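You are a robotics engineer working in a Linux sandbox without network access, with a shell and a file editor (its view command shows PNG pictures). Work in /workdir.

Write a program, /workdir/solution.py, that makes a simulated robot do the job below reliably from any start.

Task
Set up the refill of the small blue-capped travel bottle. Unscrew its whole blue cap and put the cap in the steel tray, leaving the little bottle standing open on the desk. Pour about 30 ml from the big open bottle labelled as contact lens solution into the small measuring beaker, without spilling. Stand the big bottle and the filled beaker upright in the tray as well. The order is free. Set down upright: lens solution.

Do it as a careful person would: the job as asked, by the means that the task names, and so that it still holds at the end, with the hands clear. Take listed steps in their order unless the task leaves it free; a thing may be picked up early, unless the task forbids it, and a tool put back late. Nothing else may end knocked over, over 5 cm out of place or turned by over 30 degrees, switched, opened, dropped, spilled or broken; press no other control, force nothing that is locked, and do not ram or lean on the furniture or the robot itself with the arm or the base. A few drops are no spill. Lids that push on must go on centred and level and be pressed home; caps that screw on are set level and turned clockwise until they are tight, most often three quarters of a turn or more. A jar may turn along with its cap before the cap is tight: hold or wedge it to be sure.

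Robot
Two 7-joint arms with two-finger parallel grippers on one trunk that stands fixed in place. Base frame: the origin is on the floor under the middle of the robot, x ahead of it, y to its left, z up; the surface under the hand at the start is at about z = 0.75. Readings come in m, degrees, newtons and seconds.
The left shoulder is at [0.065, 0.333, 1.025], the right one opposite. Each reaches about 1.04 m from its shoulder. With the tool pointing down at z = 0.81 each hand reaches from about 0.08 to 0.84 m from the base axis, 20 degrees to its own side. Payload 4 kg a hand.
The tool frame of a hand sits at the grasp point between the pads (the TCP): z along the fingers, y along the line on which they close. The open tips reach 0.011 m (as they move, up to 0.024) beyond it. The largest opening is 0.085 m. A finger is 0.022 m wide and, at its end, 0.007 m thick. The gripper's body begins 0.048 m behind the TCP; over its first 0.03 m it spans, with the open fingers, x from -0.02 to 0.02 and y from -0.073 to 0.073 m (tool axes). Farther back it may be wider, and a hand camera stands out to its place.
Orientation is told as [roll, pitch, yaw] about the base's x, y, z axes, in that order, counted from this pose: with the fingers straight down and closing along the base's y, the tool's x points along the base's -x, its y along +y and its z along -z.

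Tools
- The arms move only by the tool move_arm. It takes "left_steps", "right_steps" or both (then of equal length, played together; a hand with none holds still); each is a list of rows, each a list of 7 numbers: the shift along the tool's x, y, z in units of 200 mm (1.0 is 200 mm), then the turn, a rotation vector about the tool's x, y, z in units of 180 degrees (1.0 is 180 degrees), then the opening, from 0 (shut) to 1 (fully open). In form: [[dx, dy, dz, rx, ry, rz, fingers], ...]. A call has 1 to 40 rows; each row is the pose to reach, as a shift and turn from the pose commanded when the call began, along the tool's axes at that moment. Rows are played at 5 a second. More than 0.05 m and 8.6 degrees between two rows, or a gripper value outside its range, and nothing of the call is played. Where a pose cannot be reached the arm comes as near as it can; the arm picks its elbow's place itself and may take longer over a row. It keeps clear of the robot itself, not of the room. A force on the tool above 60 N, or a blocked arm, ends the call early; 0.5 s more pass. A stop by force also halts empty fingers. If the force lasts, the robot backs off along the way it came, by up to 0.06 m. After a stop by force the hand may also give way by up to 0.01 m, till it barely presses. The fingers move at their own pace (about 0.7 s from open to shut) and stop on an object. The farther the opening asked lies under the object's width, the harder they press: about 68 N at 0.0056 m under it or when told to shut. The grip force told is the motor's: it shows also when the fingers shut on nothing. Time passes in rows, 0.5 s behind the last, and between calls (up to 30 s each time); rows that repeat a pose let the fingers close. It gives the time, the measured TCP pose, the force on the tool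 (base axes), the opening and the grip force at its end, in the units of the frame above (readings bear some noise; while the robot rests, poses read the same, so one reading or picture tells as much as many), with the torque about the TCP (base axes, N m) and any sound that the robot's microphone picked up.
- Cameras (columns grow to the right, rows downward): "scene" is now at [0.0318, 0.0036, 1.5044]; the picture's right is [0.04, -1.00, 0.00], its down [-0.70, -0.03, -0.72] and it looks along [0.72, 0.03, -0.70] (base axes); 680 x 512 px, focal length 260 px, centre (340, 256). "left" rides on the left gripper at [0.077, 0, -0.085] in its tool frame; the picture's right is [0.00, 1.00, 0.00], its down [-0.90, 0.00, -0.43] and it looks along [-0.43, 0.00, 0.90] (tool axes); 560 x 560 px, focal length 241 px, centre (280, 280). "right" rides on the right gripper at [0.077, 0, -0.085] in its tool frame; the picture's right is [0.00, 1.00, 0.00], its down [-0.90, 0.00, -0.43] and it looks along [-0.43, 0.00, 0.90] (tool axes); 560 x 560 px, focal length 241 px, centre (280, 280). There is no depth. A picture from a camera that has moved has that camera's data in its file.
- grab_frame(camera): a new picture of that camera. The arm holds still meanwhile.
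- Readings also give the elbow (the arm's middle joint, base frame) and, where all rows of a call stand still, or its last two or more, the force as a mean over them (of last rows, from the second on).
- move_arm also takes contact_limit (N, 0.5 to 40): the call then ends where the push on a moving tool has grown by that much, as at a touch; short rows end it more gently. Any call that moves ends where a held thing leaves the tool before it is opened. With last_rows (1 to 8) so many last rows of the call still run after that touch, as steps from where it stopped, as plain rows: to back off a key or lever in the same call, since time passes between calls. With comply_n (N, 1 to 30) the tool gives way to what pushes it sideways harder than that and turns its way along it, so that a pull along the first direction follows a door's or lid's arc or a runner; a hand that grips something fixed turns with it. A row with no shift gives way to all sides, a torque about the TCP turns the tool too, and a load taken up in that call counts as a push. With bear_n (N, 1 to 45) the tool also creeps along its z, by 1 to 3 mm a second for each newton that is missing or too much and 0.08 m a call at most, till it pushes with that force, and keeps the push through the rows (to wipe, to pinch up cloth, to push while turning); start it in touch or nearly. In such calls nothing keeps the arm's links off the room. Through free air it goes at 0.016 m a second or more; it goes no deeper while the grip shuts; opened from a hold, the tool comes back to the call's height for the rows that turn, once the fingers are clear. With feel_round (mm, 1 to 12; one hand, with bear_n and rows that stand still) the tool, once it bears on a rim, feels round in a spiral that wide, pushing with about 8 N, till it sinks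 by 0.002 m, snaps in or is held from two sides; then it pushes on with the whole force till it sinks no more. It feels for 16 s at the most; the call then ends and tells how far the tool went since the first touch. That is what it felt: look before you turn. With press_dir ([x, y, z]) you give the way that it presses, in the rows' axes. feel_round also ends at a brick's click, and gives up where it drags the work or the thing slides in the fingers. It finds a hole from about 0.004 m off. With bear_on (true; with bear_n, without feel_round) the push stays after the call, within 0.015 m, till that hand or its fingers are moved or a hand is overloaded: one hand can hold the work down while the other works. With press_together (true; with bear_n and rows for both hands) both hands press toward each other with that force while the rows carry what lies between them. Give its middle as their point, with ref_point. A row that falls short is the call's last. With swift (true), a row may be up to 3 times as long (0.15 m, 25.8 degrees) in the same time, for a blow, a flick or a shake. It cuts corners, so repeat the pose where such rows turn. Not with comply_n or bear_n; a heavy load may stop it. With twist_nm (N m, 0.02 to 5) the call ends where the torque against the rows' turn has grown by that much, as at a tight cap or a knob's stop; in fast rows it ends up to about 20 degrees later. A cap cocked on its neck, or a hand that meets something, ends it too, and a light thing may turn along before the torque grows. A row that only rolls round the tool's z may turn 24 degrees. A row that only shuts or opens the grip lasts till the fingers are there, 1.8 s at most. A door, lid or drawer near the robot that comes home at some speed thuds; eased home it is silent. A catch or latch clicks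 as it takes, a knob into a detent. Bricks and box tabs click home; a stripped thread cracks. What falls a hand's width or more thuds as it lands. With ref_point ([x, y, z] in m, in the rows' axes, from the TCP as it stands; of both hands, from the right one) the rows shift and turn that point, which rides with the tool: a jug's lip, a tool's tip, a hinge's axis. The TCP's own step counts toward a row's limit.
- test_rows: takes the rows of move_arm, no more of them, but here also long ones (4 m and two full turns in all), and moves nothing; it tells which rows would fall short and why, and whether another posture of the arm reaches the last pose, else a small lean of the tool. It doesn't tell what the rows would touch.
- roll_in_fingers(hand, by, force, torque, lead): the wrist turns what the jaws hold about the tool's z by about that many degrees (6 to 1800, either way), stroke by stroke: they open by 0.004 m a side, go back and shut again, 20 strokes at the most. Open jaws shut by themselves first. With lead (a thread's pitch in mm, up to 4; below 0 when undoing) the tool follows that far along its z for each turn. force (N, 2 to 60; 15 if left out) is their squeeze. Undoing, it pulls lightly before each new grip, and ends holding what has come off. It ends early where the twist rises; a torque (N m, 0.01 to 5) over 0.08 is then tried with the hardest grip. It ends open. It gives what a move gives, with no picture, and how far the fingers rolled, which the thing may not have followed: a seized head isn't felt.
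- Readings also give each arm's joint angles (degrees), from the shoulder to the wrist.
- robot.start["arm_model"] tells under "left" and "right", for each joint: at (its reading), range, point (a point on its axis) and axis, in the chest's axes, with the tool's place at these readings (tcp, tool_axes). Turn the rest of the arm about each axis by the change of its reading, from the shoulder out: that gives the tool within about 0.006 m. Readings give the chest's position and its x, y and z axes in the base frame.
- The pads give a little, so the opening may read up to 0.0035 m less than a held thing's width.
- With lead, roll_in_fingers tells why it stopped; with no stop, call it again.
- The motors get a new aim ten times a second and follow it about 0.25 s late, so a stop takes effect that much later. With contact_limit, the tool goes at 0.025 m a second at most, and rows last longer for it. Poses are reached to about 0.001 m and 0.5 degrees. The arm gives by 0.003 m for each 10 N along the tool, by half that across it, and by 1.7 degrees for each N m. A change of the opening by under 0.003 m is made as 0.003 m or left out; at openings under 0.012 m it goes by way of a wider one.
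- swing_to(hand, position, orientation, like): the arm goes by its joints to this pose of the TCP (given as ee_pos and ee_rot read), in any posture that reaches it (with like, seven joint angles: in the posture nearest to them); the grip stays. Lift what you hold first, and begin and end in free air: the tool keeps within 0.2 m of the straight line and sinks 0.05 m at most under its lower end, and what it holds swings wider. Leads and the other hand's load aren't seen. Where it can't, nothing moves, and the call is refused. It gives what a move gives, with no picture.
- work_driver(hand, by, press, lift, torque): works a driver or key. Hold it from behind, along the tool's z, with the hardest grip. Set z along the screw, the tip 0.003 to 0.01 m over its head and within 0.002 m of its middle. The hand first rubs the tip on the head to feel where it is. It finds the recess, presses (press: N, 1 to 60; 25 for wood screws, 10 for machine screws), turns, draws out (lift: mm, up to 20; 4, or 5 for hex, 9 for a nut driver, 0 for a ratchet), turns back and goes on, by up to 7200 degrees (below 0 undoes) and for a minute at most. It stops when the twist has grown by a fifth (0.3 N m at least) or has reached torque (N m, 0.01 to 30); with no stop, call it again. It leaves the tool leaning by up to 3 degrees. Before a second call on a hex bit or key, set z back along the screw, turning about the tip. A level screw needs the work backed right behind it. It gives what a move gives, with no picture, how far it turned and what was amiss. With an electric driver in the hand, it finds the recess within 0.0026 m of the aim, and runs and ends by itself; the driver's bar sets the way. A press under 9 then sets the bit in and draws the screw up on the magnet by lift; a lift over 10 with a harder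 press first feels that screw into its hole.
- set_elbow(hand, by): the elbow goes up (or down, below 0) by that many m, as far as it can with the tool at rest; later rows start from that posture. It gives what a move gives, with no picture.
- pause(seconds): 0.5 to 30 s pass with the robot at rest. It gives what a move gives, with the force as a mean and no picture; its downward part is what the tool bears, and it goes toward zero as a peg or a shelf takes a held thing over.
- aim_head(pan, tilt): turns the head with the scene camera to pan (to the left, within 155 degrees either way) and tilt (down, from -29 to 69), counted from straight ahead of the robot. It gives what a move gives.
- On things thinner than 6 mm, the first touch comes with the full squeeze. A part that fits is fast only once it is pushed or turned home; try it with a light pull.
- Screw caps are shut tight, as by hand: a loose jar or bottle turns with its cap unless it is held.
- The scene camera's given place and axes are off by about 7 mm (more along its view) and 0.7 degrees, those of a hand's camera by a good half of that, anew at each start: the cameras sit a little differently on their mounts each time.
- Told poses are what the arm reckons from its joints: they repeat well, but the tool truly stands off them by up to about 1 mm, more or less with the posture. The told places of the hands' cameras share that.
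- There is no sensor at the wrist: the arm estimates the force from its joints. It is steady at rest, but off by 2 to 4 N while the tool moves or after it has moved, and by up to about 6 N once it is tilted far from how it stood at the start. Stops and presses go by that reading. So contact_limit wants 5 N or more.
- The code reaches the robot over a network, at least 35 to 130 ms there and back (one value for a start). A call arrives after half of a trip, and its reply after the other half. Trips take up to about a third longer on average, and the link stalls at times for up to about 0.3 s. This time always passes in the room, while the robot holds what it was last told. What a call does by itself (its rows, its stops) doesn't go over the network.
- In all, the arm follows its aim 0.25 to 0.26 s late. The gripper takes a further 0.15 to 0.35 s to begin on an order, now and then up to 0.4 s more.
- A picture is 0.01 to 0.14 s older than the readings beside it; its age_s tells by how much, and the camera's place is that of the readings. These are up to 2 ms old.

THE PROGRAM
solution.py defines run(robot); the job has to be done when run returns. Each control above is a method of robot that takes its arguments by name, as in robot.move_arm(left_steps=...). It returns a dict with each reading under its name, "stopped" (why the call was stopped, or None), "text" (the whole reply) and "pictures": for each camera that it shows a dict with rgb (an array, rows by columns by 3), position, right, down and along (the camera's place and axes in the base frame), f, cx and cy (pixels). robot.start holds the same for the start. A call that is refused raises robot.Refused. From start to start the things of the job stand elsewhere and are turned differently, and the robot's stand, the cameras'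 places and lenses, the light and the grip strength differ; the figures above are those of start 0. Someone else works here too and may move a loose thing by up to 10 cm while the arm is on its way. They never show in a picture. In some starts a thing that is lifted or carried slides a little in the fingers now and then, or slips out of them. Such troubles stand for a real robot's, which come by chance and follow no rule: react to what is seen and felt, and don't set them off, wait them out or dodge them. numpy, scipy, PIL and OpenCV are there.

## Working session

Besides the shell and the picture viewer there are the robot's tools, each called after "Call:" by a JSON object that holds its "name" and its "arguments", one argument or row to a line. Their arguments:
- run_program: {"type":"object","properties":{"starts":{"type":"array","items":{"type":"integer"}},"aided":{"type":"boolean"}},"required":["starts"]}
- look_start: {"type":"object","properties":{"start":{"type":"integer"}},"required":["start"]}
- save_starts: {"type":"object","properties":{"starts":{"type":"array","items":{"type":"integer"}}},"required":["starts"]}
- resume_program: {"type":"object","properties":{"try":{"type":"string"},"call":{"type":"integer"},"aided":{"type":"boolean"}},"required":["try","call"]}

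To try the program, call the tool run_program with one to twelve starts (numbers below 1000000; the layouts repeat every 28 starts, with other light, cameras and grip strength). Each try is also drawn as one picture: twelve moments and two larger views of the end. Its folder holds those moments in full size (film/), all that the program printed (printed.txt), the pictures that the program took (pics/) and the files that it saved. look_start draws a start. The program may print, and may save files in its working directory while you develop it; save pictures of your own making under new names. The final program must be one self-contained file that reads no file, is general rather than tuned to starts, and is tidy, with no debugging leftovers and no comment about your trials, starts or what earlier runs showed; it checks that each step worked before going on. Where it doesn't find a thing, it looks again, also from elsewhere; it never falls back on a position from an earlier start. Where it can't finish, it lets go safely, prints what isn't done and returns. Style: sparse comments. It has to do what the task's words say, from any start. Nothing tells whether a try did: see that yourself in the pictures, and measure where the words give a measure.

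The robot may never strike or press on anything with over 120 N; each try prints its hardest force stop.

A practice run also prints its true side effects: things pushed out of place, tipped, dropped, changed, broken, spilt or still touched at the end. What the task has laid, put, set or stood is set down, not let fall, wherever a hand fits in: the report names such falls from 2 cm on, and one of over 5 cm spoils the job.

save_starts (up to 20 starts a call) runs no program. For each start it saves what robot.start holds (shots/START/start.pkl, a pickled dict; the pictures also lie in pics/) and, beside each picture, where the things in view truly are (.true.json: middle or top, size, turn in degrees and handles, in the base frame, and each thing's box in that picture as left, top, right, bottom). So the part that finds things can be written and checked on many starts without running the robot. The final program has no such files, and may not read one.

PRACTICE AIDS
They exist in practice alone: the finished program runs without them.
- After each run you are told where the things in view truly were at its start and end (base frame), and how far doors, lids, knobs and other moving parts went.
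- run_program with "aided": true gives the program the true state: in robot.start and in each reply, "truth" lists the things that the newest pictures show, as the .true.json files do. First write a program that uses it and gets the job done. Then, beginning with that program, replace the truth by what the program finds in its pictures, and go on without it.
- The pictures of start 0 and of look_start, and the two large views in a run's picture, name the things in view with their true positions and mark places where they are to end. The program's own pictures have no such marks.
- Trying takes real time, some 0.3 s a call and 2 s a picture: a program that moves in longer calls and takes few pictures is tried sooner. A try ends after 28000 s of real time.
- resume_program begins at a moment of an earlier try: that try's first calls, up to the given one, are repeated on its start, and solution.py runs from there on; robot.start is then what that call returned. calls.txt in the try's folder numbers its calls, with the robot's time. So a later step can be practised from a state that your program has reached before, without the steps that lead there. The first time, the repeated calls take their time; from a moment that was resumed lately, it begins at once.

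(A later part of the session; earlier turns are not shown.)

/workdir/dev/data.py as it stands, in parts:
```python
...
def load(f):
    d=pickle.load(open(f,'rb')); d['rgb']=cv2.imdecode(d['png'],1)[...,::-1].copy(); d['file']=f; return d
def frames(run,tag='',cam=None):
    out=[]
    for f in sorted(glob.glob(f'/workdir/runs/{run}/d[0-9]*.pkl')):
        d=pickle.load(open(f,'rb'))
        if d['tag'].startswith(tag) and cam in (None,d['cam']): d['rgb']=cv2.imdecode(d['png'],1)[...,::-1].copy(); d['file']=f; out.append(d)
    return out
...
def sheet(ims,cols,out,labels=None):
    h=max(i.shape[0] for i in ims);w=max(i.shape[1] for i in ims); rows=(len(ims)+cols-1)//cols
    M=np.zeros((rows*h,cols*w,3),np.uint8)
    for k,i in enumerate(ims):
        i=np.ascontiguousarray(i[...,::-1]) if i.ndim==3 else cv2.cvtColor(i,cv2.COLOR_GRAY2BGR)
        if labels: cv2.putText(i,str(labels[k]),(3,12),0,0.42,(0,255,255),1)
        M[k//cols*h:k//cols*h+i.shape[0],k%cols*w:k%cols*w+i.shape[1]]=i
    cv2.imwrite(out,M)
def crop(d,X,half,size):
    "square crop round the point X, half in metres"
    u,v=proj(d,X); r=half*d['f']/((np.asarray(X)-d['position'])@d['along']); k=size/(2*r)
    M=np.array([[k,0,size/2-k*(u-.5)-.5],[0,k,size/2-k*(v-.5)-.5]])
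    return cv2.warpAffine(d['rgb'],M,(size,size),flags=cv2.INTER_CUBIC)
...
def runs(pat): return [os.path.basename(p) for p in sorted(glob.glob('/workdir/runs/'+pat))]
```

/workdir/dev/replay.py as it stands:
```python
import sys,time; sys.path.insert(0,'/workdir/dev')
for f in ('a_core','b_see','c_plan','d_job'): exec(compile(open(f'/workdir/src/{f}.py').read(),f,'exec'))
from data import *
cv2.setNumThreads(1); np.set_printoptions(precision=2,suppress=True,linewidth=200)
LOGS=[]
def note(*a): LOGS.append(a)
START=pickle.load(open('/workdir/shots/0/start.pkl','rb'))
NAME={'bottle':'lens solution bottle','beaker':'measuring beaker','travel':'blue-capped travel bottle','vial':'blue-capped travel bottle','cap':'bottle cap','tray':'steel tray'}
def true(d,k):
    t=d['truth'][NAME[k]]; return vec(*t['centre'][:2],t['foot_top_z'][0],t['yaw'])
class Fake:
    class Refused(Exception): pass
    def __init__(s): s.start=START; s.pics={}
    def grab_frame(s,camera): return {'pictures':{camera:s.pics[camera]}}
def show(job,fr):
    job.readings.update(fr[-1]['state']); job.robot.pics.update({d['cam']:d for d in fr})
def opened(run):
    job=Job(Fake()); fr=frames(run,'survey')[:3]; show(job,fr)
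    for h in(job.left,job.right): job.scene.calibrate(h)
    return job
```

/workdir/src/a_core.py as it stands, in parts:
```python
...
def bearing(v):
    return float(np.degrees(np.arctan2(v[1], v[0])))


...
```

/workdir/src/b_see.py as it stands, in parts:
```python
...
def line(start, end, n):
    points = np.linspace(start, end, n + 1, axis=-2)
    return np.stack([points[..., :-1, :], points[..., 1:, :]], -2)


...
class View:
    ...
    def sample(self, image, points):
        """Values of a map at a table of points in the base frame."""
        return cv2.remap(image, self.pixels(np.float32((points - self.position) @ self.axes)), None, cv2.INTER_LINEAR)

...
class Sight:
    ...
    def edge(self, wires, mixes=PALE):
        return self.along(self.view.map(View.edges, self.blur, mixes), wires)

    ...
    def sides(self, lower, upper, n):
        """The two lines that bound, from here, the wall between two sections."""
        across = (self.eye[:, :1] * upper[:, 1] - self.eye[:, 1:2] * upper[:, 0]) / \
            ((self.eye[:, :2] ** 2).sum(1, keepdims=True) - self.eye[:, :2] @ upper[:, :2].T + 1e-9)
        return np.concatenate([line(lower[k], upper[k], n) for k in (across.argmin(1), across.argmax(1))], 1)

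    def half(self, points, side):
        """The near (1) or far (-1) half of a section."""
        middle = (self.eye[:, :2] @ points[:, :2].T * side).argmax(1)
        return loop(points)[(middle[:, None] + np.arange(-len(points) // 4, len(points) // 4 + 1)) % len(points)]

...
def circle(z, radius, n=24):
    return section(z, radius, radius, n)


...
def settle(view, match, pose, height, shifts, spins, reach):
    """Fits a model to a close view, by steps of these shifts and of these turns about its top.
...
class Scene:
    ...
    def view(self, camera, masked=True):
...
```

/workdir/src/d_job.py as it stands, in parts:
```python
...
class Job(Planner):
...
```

```bash
cd /workdir; ls runs/015_start48 | head -30; cat runs/015_start48/printed.txt | head -60; sed 's/\[[0-9]* [lrs] [0-9]*s\] \[[0-9]* [lrs] [0-9]*s\] //' runs/015_start48/log.txt | cut -c1-220 | head -120
```

```text
calls.txt
d000.pkl
d001.pkl
d002.pkl
d003.pkl
d004.pkl
d005.pkl
d006.pkl
d007.pkl
d008.pkl
d009.pkl
d010.pkl
d011.pkl
d012.pkl
d013.pkl
d014.pkl
d015.pkl
d016.pkl
d017.pkl
d018.pkl
d019.pkl
d020.pkl
d021.pkl
d022.pkl
d023.pkl
d024.pkl
d025.pkl
d026.pkl
d027.pkl
d028.pkl
Trouble: the left hand did not get there (stopped in row 7 (left hand): the held thing left the tool; the commanded pose is now the measured one)
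Trouble: the vial is not where it was
Trouble: the vial is not where it was
Trouble: the vial is not where it was
Trouble: the vial is not where it was
Trouble: the left hand did not get there (stopped in row 4 (left hand): the held thing left the tool; the commanded pose is now the measured one)
Trouble: the bottle has slid in the fingers
Not done: stand the little bottle on its spot
The beaker holds 30 ml.
[2 l 17s] [3 r 17s] [4 s 17s] tray 3 [[ 0.524  0.136  0.75  90.   ]
 [ 0.521  0.13   0.75  90.   ]
 [ 0.526  0.133  0.75  90.   ]] [0.956 1.063 0.802]
find bottle None [  0.663   0.168   0.75  119.875] [0.767 0.802 0.691] 0.784
find beaker None [0.811 0.123 0.75  0.   ] [0.965 0.865 0.821] 0.915
find travel None [0.887 0.232 0.75  0.   ] [1.168 0.938 1.136] 1.152
  plan unscrew the cap left c4.8 cl0.027 az-19 dip19 lift0.046
  plan stand the big bottle in the tray left c0.7 cl0.027 az-15 dip75 lift0.046
DO put bottle
[5 l 55s]   look bottle [-0.006 -0.003  0.   ] 0.514
[6 l 56s]   look bottle [-0. -0.  0.] 0.801
grip neck 0.025 53.1 [-1.8, 1.0, 5.6]
[7 l 61s]   hold bottle [-0.941  0.125  5.442] 0.755 0.655
[8 l 64s]   hold bottle [-0.022  0.125  4.912] 0.658 0.564
[9 s 64s]   tray check 0.815 0.815
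[10 l 66s]   hold bottle [0.284 0.125 4.735] 0.56 0.464
[11 l 68s]   hold bottle [-1.359  0.25   5.071] 0.645 0.553
[12 s 68s]   tray check 0.773 0.773
down stopped in row 5 (left hand): the force on the tool changed by as much [ 0.001 -0.001  0.008] [-1.1, 0.1, 1.9] 0.025
[13 l 75s]   look bottle [0.    0.001 0.   ] 0.6
[16 s 82s] tray 3 [[ 0.519  0.137  0.75  90.   ]
 [ 0.521  0.13   0.75  91.198]
 [ 0.523  0.133  0.75  90.599]] [0.828 0.922 0.823]
find bottle 0.008 [ 0.552  0.074  0.753 86.86 ] [0.713 0.741 0.564] 0.727
find beaker 0.008 [0.812 0.124 0.75  0.   ] [0.992 0.871 0.9  ] 0.946
find travel 0.008 [0.887 0.232 0.75  0.   ] [1.156 0.902 1.151] 1.154
  plan unscrew the cap left c7.3 cl0.028 az-19 dip19 lift0.046
  plan stand the beaker in the tray left c1.4 cl0.021 az-28 dip55 lift0.046
DO put beaker
[17 l 103s]   look beaker [-0.005 -0.002  0.   ] 1.219
[18 l 104s]   look beaker [ 0.001 -0.001  0.   ] 0.907
grip beaker 0.048 31.5 [0.8, -0.7, 1.7]
[19 l 110s]   hold beaker [-0.287 -0.     0.41 ] 0.947 0.847
[20 l 111s]   hold beaker [ 0.061 -0.     0.348] 0.945 0.845
[21 s 111s]   tray check 0.8 0.8
[22 l 114s]   hold beaker [ 0.061 -0.125  0.348] 0.948 0.848
[23 l 117s]   hold beaker [-0.082  0.25   0.553] 0.601 0.514
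[24 l 119s]   hold beaker [-0.492 -0.     0.266] 0.873 0.773
[25 s 119s]   tray check 0.732 0.732
down stopped in row 7 (left hand): the force on the tool changed by as much [ 0.    -0.     0.001] [-0.4, 0.0, 2.3] 0.048
[26 l 127s]   look beaker [0.001 0.001 0.   ] 0.943
[29 s 136s] tray 3 [[ 0.519  0.136  0.75  90.   ]
 [ 0.521  0.129  0.75  91.198]
 [ 0.523  0.133  0.75  90.599]] [0.815 0.792 0.821]
find bottle 0.008 [ 0.552  0.074  0.753 86.878] [0.701 0.743 0.576] 0.722
find beaker 0.008 [0.505 0.21  0.753 0.   ] [0.904 0.898 0.72 ] 0.901
find travel 0.008 [0.887 0.232 0.75  0.   ] [1.139 0.901 1.153] 1.146
  plan unscrew the cap left c7.3 cl0.032 az-7 dip24 lift0.046
DO uncap travel
[30 l 152s]   look travel [-0.009 -0.004  0.   ] 1.179
[31 l 154s]   look travel [-0. -0.  0.] 1.177
grip travel 0.028 52.4 [-1.5, 0.0, 0.9]
[32 l 159s]   hold travel [-1.117  0.625 -0.05 ] 1.151 1.051
[33 l 160s]   hold travel [-0.99   0.625 -0.38 ] 1.154 1.053
[34 l 163s]   hold travel [-0.89   0.375 -2.614] 1.178 1.08
[35 l 165s]   hold travel [-1.067  0.375 -1.167] 1.189 1.088
[36 l 167s]   hold travel [-1.067  0.375 -1.167] 1.163 1.062
[37 l 170s]   hold travel [-1.574  0.375  0.153] 0.953 0.859
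[38 l 173s]   hold travel [-1.575  0.25  -2.309] 1.066 0.966
[39 l 185s]   hold travel [-1.295  0.    -1.065] 1.045 0.964
[40 r 185s]   cap seen [ 0.5 -1.5 -0. ] 0.988
stroke 0.024 [-0.481  0.253  0.627] [-2.6, -1.6, 1.1] [0.23, -0.04, -0.12] [0.522 0.299 0.878]
stroke 0.025 [-0.481 -0.747  0.927] [-3.5, -1.7, -1.9] [0.49, -0.23, -0.35] [0.522 0.299 0.878]
stroke 0.022 [-0.581 -0.847  0.327] [-3.4, -0.6, -0.7] [0.33, 0.01, -0.05] [0.522 0.298 0.877]
stroke 0.024 [-0.981 -0.847  1.327] [-0.9, 0.2, 0.2] [0.18, 0.22, 0.32] [0.522 0.298 0.877]
stroke 0.025 [-0.481 -0.847  2.027] [-2.3, -0.6, -1.5] [0.47, 0.22, -0.05] [0.522 0.298 0.877]
stroke 0.022 [-0.781 -1.147  2.727] [-3.9, 0.0, -0.7] [0.17, -0.13, -0.06] [0.522 0.299 0.878]
  pull 2.128 0.022
stroke 0.023 [-0.081 -1.047  2.627] [-4.3, 0.8, 0.0] [0.36, -0.26, -0.08] [0.523 0.299 0.877]
  pull 2.543 0.023
stroke 0.025 [-0.281 -2.247  3.127] [-3.7, -1.8, 0.7] [0.27, 0.14, 0.02] [0.522 0.299 0.877]
  pull 1.083 0.025
off? None 0.025
[41 s 255s]   tray check 0.82 0.82
cap down 3.278 0.016
down stopped in row 5 (right hand): the force on the tool changed by as muc [ 0.    -0.001  0.006] [0.8, 0.9, -0.1] 0.025
[42 r 275s]   look cap [0.005 0.007 0.   ] 0.47
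[45 l 297s] [46 l 299s] TROUBLE the left hand did not get there (stopped in row 7 (left hand): the held thing left the tool; the commanded pose is now the measured one)
[49 s 313s] tray 3 [[ 0.519  0.136  0.75  90.599]
 [ 0.521  0.129  0.75  90.599]
 [ 0.523  0.133  0.75  90.599]] [0.81  0.816 0.852]
find bottle 0.008 [ 0.552  0.074  0.753 86.314] [0.701 0.73  0.603] 0.716
find beaker 0.008 [0.505 0.21  0.753 0.   ] [0.881 0.916 0.748] 0.899
find vial 0.008 [0.886 0.224 0.75  0.   ] [ 0.019  0.341 -0.062] 0.18
find vial None [0.778 0.249 0.75  0.   ] [0.93  0.064 0.434] 0.682
find cap 0.008 [0.487 0.091 0.753 0.   ] [0.11  0.738 0.582] 0.66
  plan stand the little bottle on its spot left c0.8 cl0.026 az-7 dip45 lift0.046
DO put vial
[50 l 328s]   look vial [ 0.013 -0.005  0.   ] 0.655
find vial 0.008 [0.788 0.256 0.75  0.   ] [0.079 0.233] 0.156
TROUBLE the vial is not where it was
[55 s 338s] tray 3 [[ 0.523  0.136  0.75  89.401]
 [ 0.521  0.129  0.75  90.599]
 [ 0.523  0.133  0.75  90.599]] [0.816 0.813 0.853]
find bottle 0.008 [ 0.552  0.074  0.753 86.305] [0.714 0.739 0.603] 0.727
find beaker 0.008 [0.505 0.21  0.753 0.   ] [0.888 0.91  0.739] 0.899
find vial 0.008 [0.78  0.249 0.75  0.   ] [0.967 0.064 0.434] 0.701
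find cap 0.008 [0.487 0.091 0.753 0.   ] [0.136 0.747 0.582] 0.664
  plan stand the little bottle on its spot left c0.8 cl0.024 az-7 dip32 lift0.046
DO put vial
[56 l 354s]   look vial [-0.001 -0.003  0.   ] 0.751
[57 l 355s]   look vial [ 0.013 -0.002  0.   ] 0.546
find vial 0.008 [0.784 0.246 0.75  0.   ] [0.144 0.164] 0.154
TROUBLE the vial is not where it was
[62 s 366s] tray 3 [[ 0.519  0.136  0.75  90.599]
 [ 0.521  0.129  0.75  90.599]
 [ 0.523  0.133  0.75  90.599]] [0.805 0.819 0.854]
find bottle 0.008 [ 0.552  0.074  0.753 86.312] [0.714 0.727 0.604] 0.72
find beaker 0.008 [0.505 0.21  0.753 0.   ] [0.881 0.912 0.74 ] 0.897
find vial 0.008 [0.78  0.249 0.75  0.   ] [0.937 0.05  0.437] 0.687
find cap 0.008 [0.486 0.09  0.753 0.   ] [0.13  0.74  0.584] 0.662
  plan stand the little bottle on its spot left c2.3 cl0.026 az-19 dip32 lift0.046
DO put vial
[63 l 383s]   look vial [-0.    -0.001  0.   ] 0.654
find vial 0.008 [0.79  0.256 0.75  0.   ] [0.074 0.44 ] 0.257
TROUBLE the vial is not where it was
[68 s 394s] tray 3 [[ 0.519  0.136  0.75  90.   ]
 [ 0.522  0.128  0.75  90.599]
 [ 0.523  0.133  0.75  90.599]] [0.788 0.817 0.852]
find bottle 0.008 [ 0.552  0.073  0.753 86.307] [0.701 0.741 0.6  ] 0.721
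```

```bash
cd /workdir; for s in 28 31 33 35 42 48 50; do echo == $s; grep -h "DOSE" runs/015_start$s/log.txt | sed 's/.*DOSE//' | tr '\n' ';'; echo; done
```

```text
== 28
 82.70 -> 0.0; 84.40 -> 0.0; 86.10 -> 0.0; 87.80 -> 0.0; 89.50 -> 0.0; 91.20 -> 7.7; 91.98 -> 16.2; 92.70 -> 29.1;
== 31
 82.70 -> 1.5; 84.40 -> 2.0; 86.10 -> 2.0; 87.80 -> 2.0; 89.50 -> 2.0; 91.20 -> 5.6; 92.40 -> 13.0; 93.20 -> 22.8; 93.36 -> 25.1; 93.96 -> 34.3;
== 33
 82.70 -> 0.0; 84.40 -> 0.5; 86.10 -> 0.0; 87.80 -> 0.0; 89.50 -> 0.5; 91.20 -> 4.1; 92.40 -> 11.4; 93.21 -> 24.5; 92.95 -> 27.9; 92.79 -> 30.8;
== 35
 82.70 -> 0.0; 84.40 -> 0.0; 86.10 -> 0.0; 87.80 -> 0.0; 89.50 -> 0.0; 91.20 -> 0.0; 92.90 -> 15.7; 93.27 -> 27.4; 92.56 -> 29.7;
== 42
 82.70 -> 1.5; 84.40 -> 1.5; 86.10 -> 1.5; 87.80 -> 1.5; 89.50 -> 1.5; 91.20 -> 1.0; 92.90 -> 5.6; 93.97 -> 9.8; 95.09 -> 22.3; 95.18 -> 30.8;
== 48
 82.70 -> 0.5; 84.40 -> 0.0; 86.10 -> 0.0; 87.80 -> 0.5; 89.50 -> 0.0; 91.20 -> 5.1; 92.21 -> 15.7; 92.80 -> 29.7;
== 50
 82.70 -> 0.0; 84.40 -> 0.5; 86.10 -> 0.0; 87.80 -> 0.0; 89.50 -> 0.0; 91.20 -> 0.5; 92.90 -> 9.3; 93.60 -> 18.4; 94.28 -> 30.8;
```

```bash
cd /workdir; sed 's/\[[0-9]* [lrs] [0-9]*s\] \[[0-9]* [lrs] [0-9]*s\] //' runs/015_start48/log.txt | cut -c1-200 | sed -n '135,230p'; python3 - <<'E'
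import sys; sys.path.insert(0,'dev')
from data import *
fr=[load(f'runs/015_start48/d{k:03d}.pkl') for k in (39,43,44,45,46,47,49,50,56,57,63,48)]
sheet([cv2.resize(d['rgb'],(480,int(480*d['rgb'].shape[0]/d['rgb'].shape[1])),interpolation=cv2.INTER_AREA) for d in fr],4,'v/a.png',[d['file'][-8:-4]+' '+d['tag'] for d in fr])
print(fr[-1]['truth']['blue-capped travel bottle'])
E
```

```text
find vial 0.008 [0.78  0.249 0.75  0.   ] [0.917 0.048 0.445] 0.681
find cap 0.008 [0.487 0.091 0.753 0.   ] [0.101 0.757 0.584] 0.671
  plan stand the little bottle on its spot left c5.5 cl0.023 az-19 dip45 lift0.046
DO put vial
[76 l 438s]   look vial [ 0.014 -0.001  0.   ] 0.717
[77 l 440s]   look vial [-0.001 -0.002  0.   ] 0.689
grip travel 0.029 52.6 [-0.9, 1.7, 1.8]
[78 l 445s] TROUBLE the left hand did not get there (stopped in row 4 (left hand): the held thing left the tool; the commanded pose is now the measured one)
[81 s 459s] tray 3 [[ 0.523  0.137  0.75  89.401]
 [ 0.521  0.129  0.75  90.599]
 [ 0.523  0.133  0.75  90.599]] [0.801 0.816 0.854]
find bottle 0.008 [ 0.552  0.074  0.753 86.312] [0.707 0.731 0.603] 0.719
find beaker 0.008 [0.505 0.21  0.753 0.   ] [0.93  0.915 0.752] 0.922
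find vial 0.008 [0.796 0.231 0.75  0.   ] [0.116 0.265 0.069] 0.19
find vial None [0.542 0.225 0.753 0.   ] [0.538 0.798 0.338] 0.668
find cap 0.008 [0.487 0.091 0.753 0.   ] [0.112 0.748 0.585] 0.667
  plan pour 30 ml left c2.6 cl0.024 az-93 dip14 lift0.085
DO pour bottle
[82 l 477s]   look bottle [-0.005 -0.006  0.   ] 0.876
[83 l 479s]   look bottle [0.    0.001 0.   ] 0.893
grip body 0.043 51.8 [-1.4, -2.5, 1.4]
[84 l 484s]   hold bottle [ 0.364 -0.25  -0.606] 1.002 0.902
[85 l 486s]   hold bottle [ 0.365 -0.25  -1.637] 1.014 0.914
[86 l 489s]   hold bottle [ 0.183 -0.25  -1.334] 1.017 0.92
[87 l 491s]   hold bottle [ 0.243 -0.25  -0.06 ] 1.01 0.909
[88 l 493s]   hold bottle [ 0.062 -0.25  -1.819] 1.036 0.89
[89 l 496s]   hold bottle [-9.518  0.125 -2.007] 0.331 1.065
TROUBLE the bottle has slid in the fingers
[90 l 497s]   hold bottle [-9.518  0.125 -2.007] 1.169 1.069
[91 l 501s]   hold bottle [-9.276  0.125 -2.067] 1.138 1.036
[92 l 503s]   hold bottle [-9.276  0.25  -2.067] 1.147 1.044
[93 l 505s]   hold bottle [-9.518  0.125 -2.007] 1.169 1.069
[94 l 507s]   hold bottle [-9.276  0.25  -2.067] 1.128 1.028
down stopped in row 7 (left hand): the force on the tool changed by as much [-0.    -0.     0.002] [-0.5, -3.4, 1.7] 0.043
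[97 s 524s] tray 3 [[ 0.522  0.136  0.75  92.396]
 [ 0.521  0.128  0.75  90.599]
 [ 0.523  0.133  0.75  90.599]] [0.778 0.788 0.873]
find bottle 0.008 [ 0.552  0.061  0.753 87.887] [0.677 0.768 0.607] 0.723
find beaker 0.008 [0.505 0.21  0.753 0.   ] [0.889 0.915 0.748] 0.902
find vial 0.008 [0.542 0.221 0.753 0.   ] [0.56  0.824 0.327] 0.692
find cap 0.008 [0.486 0.091 0.753 0.   ] [0.105 0.742 0.554] 0.648
  plan pour 30 ml left c2.6 cl0.024 az-92 dip14 lift0.085
DO pour bottle
[98 l 540s]   look bottle [-0.005 -0.006  0.   ] 0.861
[99 l 542s]   look bottle [-0.     0.001  0.   ] 0.826
grip body 0.043 51.8 [-2.2, -3.5, -0.8]
[100 l 547s]   hold bottle [ 0.91  -0.25  -1.515] 1.039 0.939
[101 l 549s]   hold bottle [ 0.91  -0.25  -1.515] 1.023 0.937
[102 l 551s]   hold bottle [ 0.91  -0.25  -1.515] 1.041 0.941
[103 l 553s]   hold bottle [ 1.031 -0.25  -1.03 ] 1.036 0.934
[104 l 555s]   hold bottle [ 0.789 -0.375 -0.97 ] 1.065 0.966
[105 l 559s]   hold bottle [ 0.79  -0.375 -2.   ] 1.036 0.936
[106 l 561s]   hold bottle [ 0.728 -0.5   -1.212] 1.095 0.995
[107 l 562s]   hold bottle [ 0.789 -0.5   -0.97 ] 1.064 0.964
[108 l 562s]   gauge [-3.188 -1.312  0.188] 1.25 [] []
  hold bottle [ 0.789 -0.5   -0.97 ] 1.064 0.964
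[109 l 568s]   gauge [-0.375  0.     0.563] 1.239 [2.4] [0.08]
  hold bottle [ 0.546 -0.375 -0.909] 1.056 0.961
DOSE 82.70 -> 0.5
[110 l 574s]   gauge [0.    0.188 0.938] 1.227 [2.] [0.08]
  hold bottle [ 0.789 -0.375 -0.97 ] 1.044 0.953
DOSE 84.40 -> 0.0
[111 l 579s]   gauge [ 0.    -0.188  0.938] 1.27 [2.] [0.082]
  hold bottle [ 0.607 -0.25  -0.667] 1.061 0.962
DOSE 86.10 -> 0.0
[112 l 585s]   gauge [0.    0.    0.563] 1.262 [2.4] [0.083]
  hold bottle [ 0.789 -0.375 -0.97 ] 1.056 0.969
DOSE 87.80 -> 0.5
[113 l 590s]   gauge [0.    0.375 0.938] 1.234 [] []
  hold bottle [ 0.546 -0.375 -0.909] 1.057 0.91
DOSE 89.50 -> 0.0
[114 l 596s]   gauge [0.    0.    0.938] 1.291 [2.4 6. ] [0.203 0.266]
  hold bottle [ 0.546 -0.25  -0.909] 1.047 0.964
DOSE 91.20 -> 5.1
[115 l 602s]   gauge [ 0.    -0.188  0.75 ] 1.255 [ 5.2 14. ] [0.146 0.289]
  hold bottle [ 0.546 -0.25  -0.909] 1.059 0.962
DOSE 92.21 -> 15.7
[116 l 608s]   gauge [ 0.    -0.188  0.938] 1.257 [ 7.2 24. ] [0.155 0.301]
  hold bottle [ 0.789 -0.25  -0.97 ] 1.057 0.949
DOSE 92.80 -> 29.7
[117 l 610s]   hold bottle [ 0.728 -0.125 -1.212] 1.096 0.996
[118 l 612s]   hold bottle [ 0.79  -0.125 -2.   ] 1.05 0.95
[119 l 616s]   hold bottle [ 0.789 -0.125 -0.97 ] 1.049 0.949
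[120 l 618s]   hold bottle [ 0.546 -0.125 -0.909] 1.043 0.952
[121 l 620s]   hold bottle [ 0.972 -0.25  -2.303] 1.073 0.972
[122 l 623s]   hold bottle [ 0.972  0.    -2.303] 1.064 0.955
down stopped in row 8 (left hand): the force on the tool changed by as much [-0.    -0.     0.001] [-1.0, -3.7, 1.9] 0.043
[125 s 640s] tray 3 [[ 0.524  0.137  0.75  90.   ]
 [ 0.521  0.129  0.75  90.599]
 [ 0.523  0.133  0.75  90.599]] [0.816 0.797 0.868]
find bottle 0.008 [ 0.552  0.057  0.753 87.407] [0.702 0.784 0.637] 0.743
find beaker 0.008 [0.505 0.21  0.753 0.   ] [0.841 0.897 0.733] 0.869
find vial 0.008 [0.542 0.22  0.753 0.   ] [0.606 0.814 0.249] 0.71
find cap 0.008 [0.486 0.09  0.753 0.   ] [0.131 0.754 0.547] 0.651
[126 l 655s] 
{'name': 'blue-capped travel bottle', 'centre': [0.776, 0.246, 0.764], 'size': [0.028, 0.028, 0.08], 'yaw': -99.0, 'tilt': 90, 'foot_top_z': [0.748, 0.78]}
```

View /workdir/v/a.png

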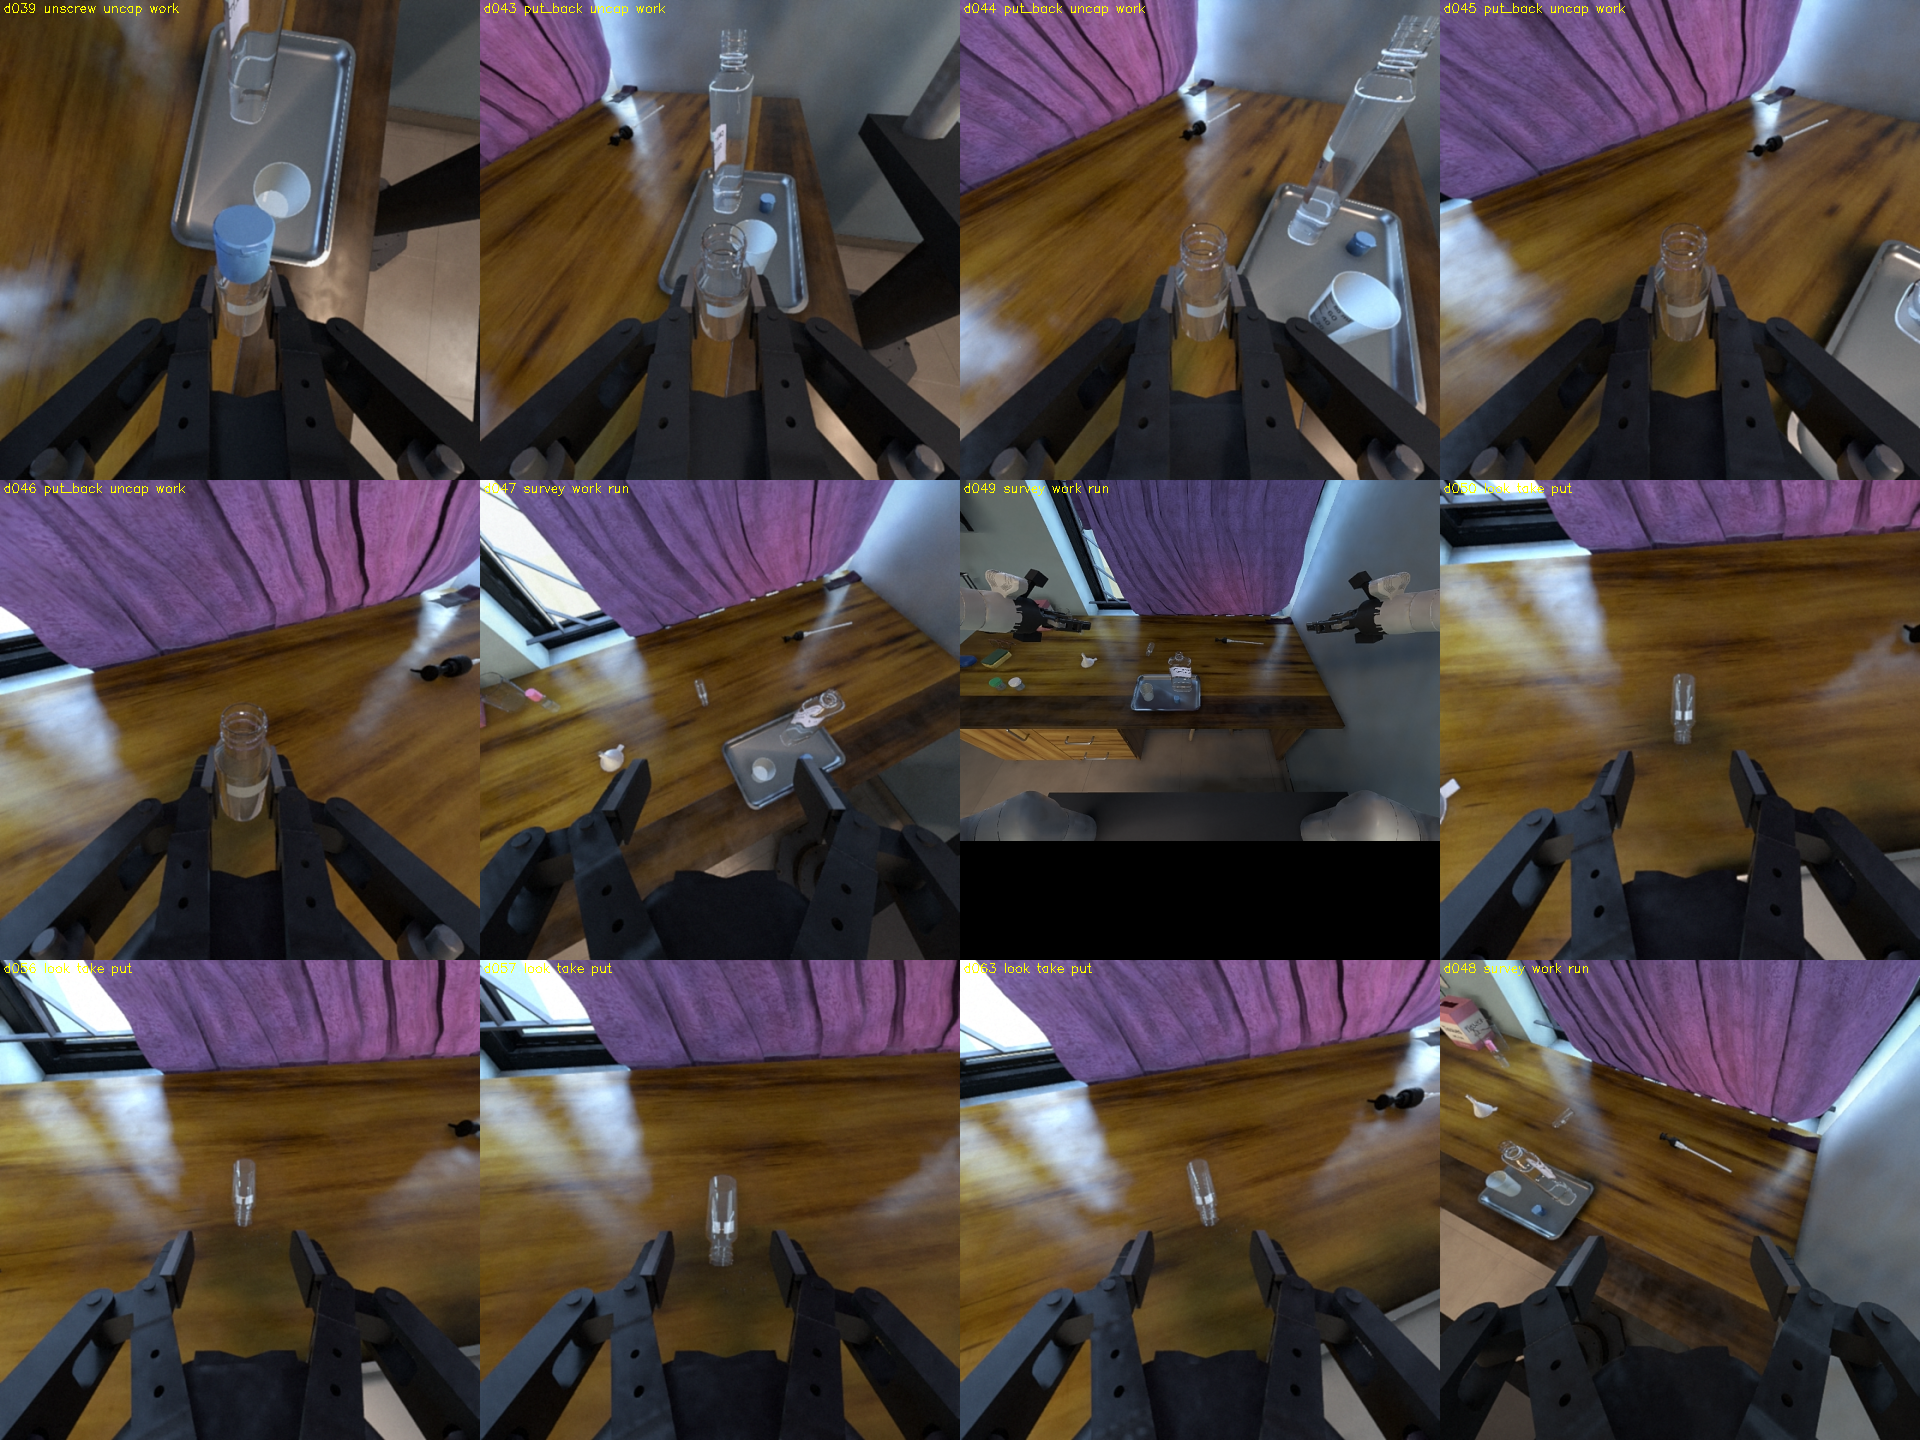

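```bash
cd /workdir; python3 - <<'E'
import sys; sys.path.insert(0,'dev')
from data import *
ims=[];lab=[]
for k in (50,57,63,77):
    d=load(f'runs/015_start48/d{k:03d}.pkl'); t=d['truth']['blue-capped travel bottle']
    ims.append(crop(d,t['centre'],0.055,380)); lab.append(f'48 {k}')
for r in runs('015*'):
    for d in frames(r,'look uncap','left'):
        t=d['truth']['blue-capped travel bottle']; ims.append(crop(d,t['centre'],0.055,380)); lab.append(r[-2:]+' '+d['file'][-7:-4]); print(r,t)
sheet(ims,4,'v/a.png',lab)
ims=[];lab=[]
for r in runs('015*'):
    d=load(sorted(glob.glob(f'runs/{r}/d[0-9]*.pkl'))[-1]); t=d['truth']['measuring beaker']; print(t)
    ims.append(crop(d,t['centre'],0.04,480)); lab.append(r[-2:]+' '+d['tag'])
sheet(ims,4,'v/b.png',lab)
E
```

```text
015_start28 {'name': 'blue-capped travel bottle', 'centre': [0.821, 0.209, 0.79], 'size': [0.028, 0.028, 0.08], 'yaw': -84.0, 'tilt': 0, 'foot_top_z': [0.75, 0.83]}
015_start31 {'name': 'blue-capped travel bottle', 'centre': [0.878, 0.149, 0.79], 'size': [0.028, 0.028, 0.08], 'yaw': -79.0, 'tilt': 0, 'foot_top_z': [0.75, 0.83]}
015_start33 {'name': 'blue-capped travel bottle', 'centre': [0.828, -0.004, 0.79], 'size': [0.028, 0.028, 0.08], 'yaw': -82.0, 'tilt': 0, 'foot_top_z': [0.75, 0.83]}
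015_start35 {'name': 'blue-capped travel bottle', 'centre': [0.828, 0.129, 0.79], 'size': [0.028, 0.028, 0.08], 'yaw': -82.0, 'tilt': 0, 'foot_top_z': [0.75, 0.83]}
015_start42 {'name': 'blue-capped travel bottle', 'centre': [0.945, 0.045, 0.79], 'size': [0.028, 0.028, 0.08], 'yaw': -80.0, 'tilt': 0, 'foot_top_z': [0.75, 0.83]}
015_start46 {'name': 'blue-capped travel bottle', 'centre': [0.797, 0.112, 0.79], 'size': [0.028, 0.028, 0.08], 'yaw': -86.0, 'tilt': 0, 'foot_top_z': [0.75, 0.83]}
015_start50 {'name': 'blue-capped travel bottle', 'centre': [0.829, -0.077, 0.79], 'size': [0.028, 0.028, 0.08], 'yaw': -80.0, 'tilt': 0, 'foot_top_z': [0.75, 0.83]}
{'name': 'measuring beaker', 'centre': [0.453, 0.189, 0.785], 'size': [0.05, 0.05, 0.062], 'yaw': 75.0, 'tilt': 0, 'foot_top_z': [0.754, 0.816]}
{'name': 'measuring beaker', 'centre': [0.5, 0.131, 0.785], 'size': [0.05, 0.05, 0.062], 'yaw': 1.0, 'tilt': 0, 'foot_top_z': [0.754, 0.816]}
{'name': 'measuring beaker', 'centre': [0.451, -0.027, 0.785], 'size': [0.05, 0.05, 0.062], 'yaw': 96.0, 'tilt': 0, 'foot_top_z': [0.754, 0.816]}
{'name': 'measuring beaker', 'centre': [0.451, 0.113, 0.785], 'size': [0.05, 0.05, 0.062], 'yaw': -31.0, 'tilt': 0, 'foot_top_z': [0.754, 0.816]}
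{'name': 'measuring beaker', 'centre': [0.565, 0.032, 0.785], 'size': [0.05, 0.05, 0.062], 'yaw': 85.0, 'tilt': 0, 'foot_top_z': [0.754, 0.816]}
{'name': 'measuring beaker', 'centre': [0.716, 0.32, 0.781], 'size': [0.05, 0.05, 0.062], 'yaw': 85.0, 'tilt': 0, 'foot_top_z': [0.75, 0.812]}
{'name': 'measuring beaker', 'centre': [0.501, 0.208, 0.785], 'size': [0.05, 0.05, 0.062], 'yaw': 134.0, 'tilt': 0, 'foot_top_z': [0.754, 0.816]}
{'name': 'measuring beaker', 'centre': [0.448, -0.101, 0.785], 'size': [0.05, 0.05, 0.062], 'yaw': 31.0, 'tilt': 0, 'foot_top_z': [0.754, 0.816]}
```

View /workdir/v/a.png

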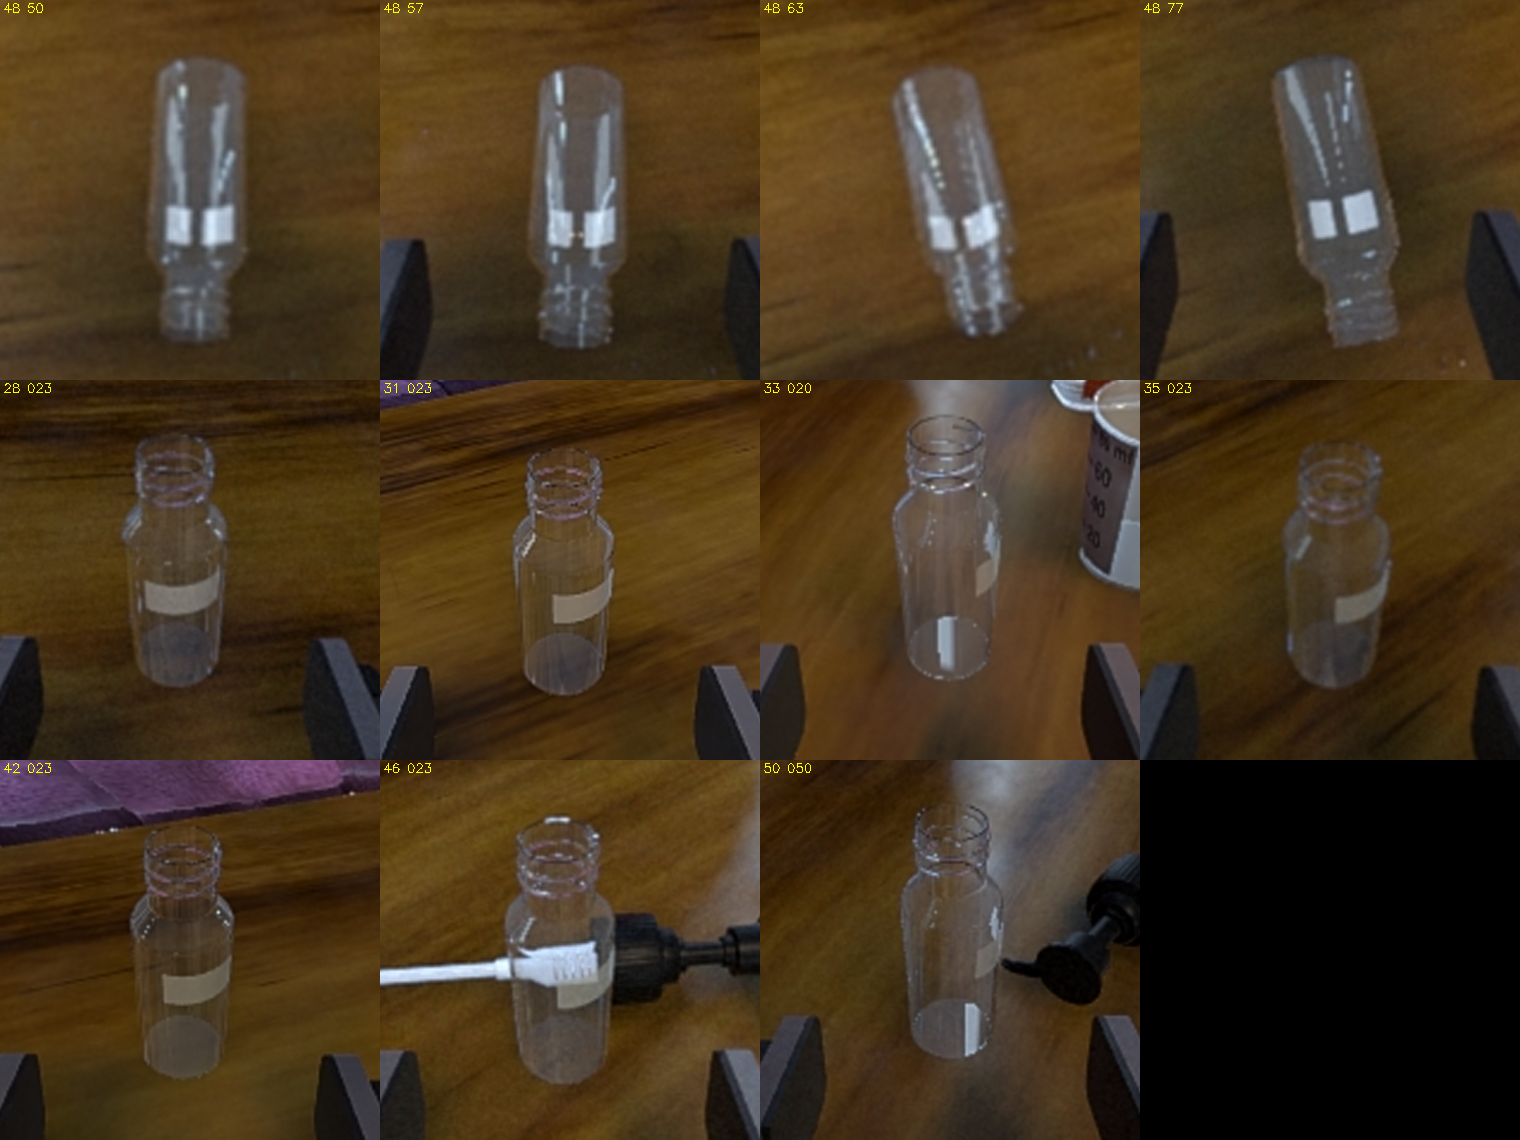

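View /workdir/v/b.png

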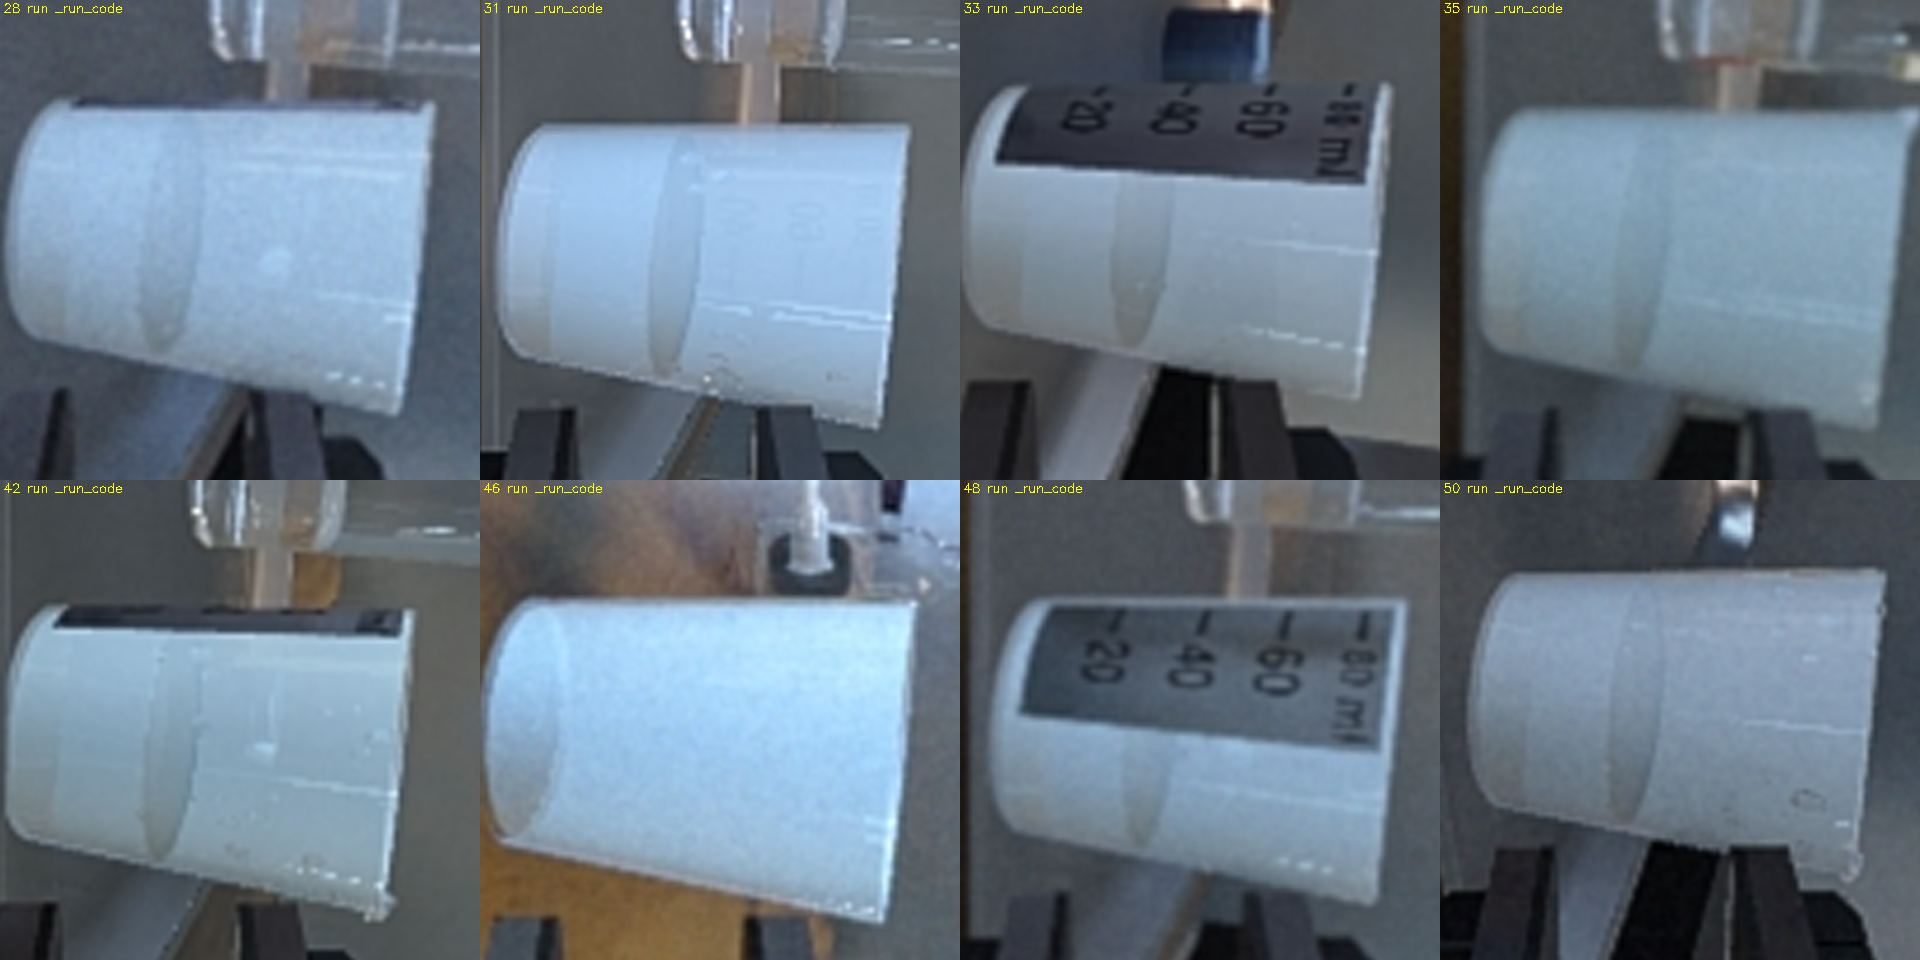

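```bash
cd /workdir; cat > dev/g4.py <<'E'
from replay import *
ims=[];lab=[]
for r in sys.argv[1:]:
    d=load(sorted(glob.glob(f'/workdir/runs/{r}/d[0-9]*.pkl'))[-1])
    job=Job(Fake()); show(job,[d]); job.scene.mounts=d['mounts']
    v=job.scene.view('left',masked=False)
    foot=d['things']['beaker'][0].copy(); foot[2]=0.754
    m=lambda s: s.edge(s.sides(circle(0.004, 0.0205), circle(0.058, 0.0248), 8))+0.5*s.edge(s.half(circle(0.0,0.0203),1))+0.5*s.edge(s.half(circle(0.062,0.025),1))
    sh,_,sc=settle(v,m,(foot,np.eye(3)),0,np.eye(3)*0.001,[],[4,4,3]); foot=foot+sh; print(r,sh*1000,sc,d['truth']['measuring beaker']['centre'],foot*1000)
    H=np.arange(0.066,-0.004,-0.0001); A=np.radians(bearing(v.position-foot)+np.linspace(-80,80,450))
    rad=0.0203+0.0047*H[:,None]/0.062
    W=foot+np.dstack([rad*np.cos(A),rad*np.sin(A),H[:,None]+0*A])
    im=v.sample(v.rgb,W); g=im.mean(2); med=np.median(g); im=np.clip((im-med)*(2.5)+170,0,255)*(g>med-35)[...,None]+im*(g<=med-35)[...,None]
    im=np.uint8(im).copy()
    for h in range(0,65,5): y=int((66-h)*10); cv2.line(im,(0,y),(18,y),(255,0,0),1); cv2.line(im,(215,y),(235,y),(255,0,0),1); cv2.putText(im,str(h),(20,y+4),0,0.4,(255,0,0))
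    ims.append(im); lab.append(r+' '+open(f'/workdir/runs/{r}/printed.txt').read().split('holds')[-1].strip())
sheet(ims,4,'/workdir/v/a.png',lab)
E
cd dev; python3 g4.py 015_start33 015_start48 015_start28 015_start31 015_start35 015_start42 015_start50; grep -h gauge ../runs/015_start{33,48,28,31,35,42,50}/log.txt -c; for s in 33 48 28 31 35 42 50; do grep gauge ../runs/015_start$s/log.txt | tail -1; done
```

```text
015_start33 [1.25 0.38 0.62] 1.7369718551635742 [0.451, -0.027, 0.785] [452.21 -25.34 754.62]
015_start48 [-0.5  1.   1. ] 2.1879570484161377 [0.501, 0.208, 0.785] [500.56 209.56 755.  ]
015_start28 [-1.75 -2.62  2.25] 2.3729028701782227 [0.453, 0.189, 0.785] [450.84 186.93 756.25]
015_start31 [-1.    0.62  0.5 ] 2.3645806312561035 [0.5, 0.131, 0.785] [499.89 131.99 754.5 ]
015_start35 [-1.5  -1.75  0.88] 2.1600918769836426 [0.451, 0.113, 0.785] [450.11 111.62 754.88]
015_start42 [-1.75 -3.88  0.88] 1.8192641735076904 [0.565, 0.032, 0.785] [564.8   35.44 754.88]
015_start50 [-1.38  0.38  0.88] 2.1682515144348145 [0.448, -0.101, 0.785] [ 447.41 -100.47  754.88]
11
9
9
11
10
11
10
[69 l 452s]   gauge [0.    0.188 0.938] 1.154 [ 8.  22.  24.8] [0.248 0.094 0.211]
[116 l 608s]   gauge [ 0.    -0.188  0.938] 1.257 [ 7.2 24. ] [0.155 0.301]
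[77 l 469s]   gauge [-0.188  0.     0.   ] 1.278 [ 6.8 20.  23.6] [0.226 0.084 0.212]
[80 l 489s]   gauge [ 0.188 -0.375  1.125] 1.278 [ 8.4 24.4 27.2] [0.283 0.098 0.194]
[69 l 427s]   gauge [ 0.    -0.188 -0.188] 0.954 [ 6.4 19.2 24. ] [0.214 0.107 0.258]
[72 l 452s]   gauge [0. 0. 0.] 1.264 [ 8.4 22.  24.8] [0.265 0.093 0.272]
[72 l 442s]   gauge [0.188 0.    0.188] 1.13 [ 6.8 21.6 24.8] [0.251 0.093 0.206]
```

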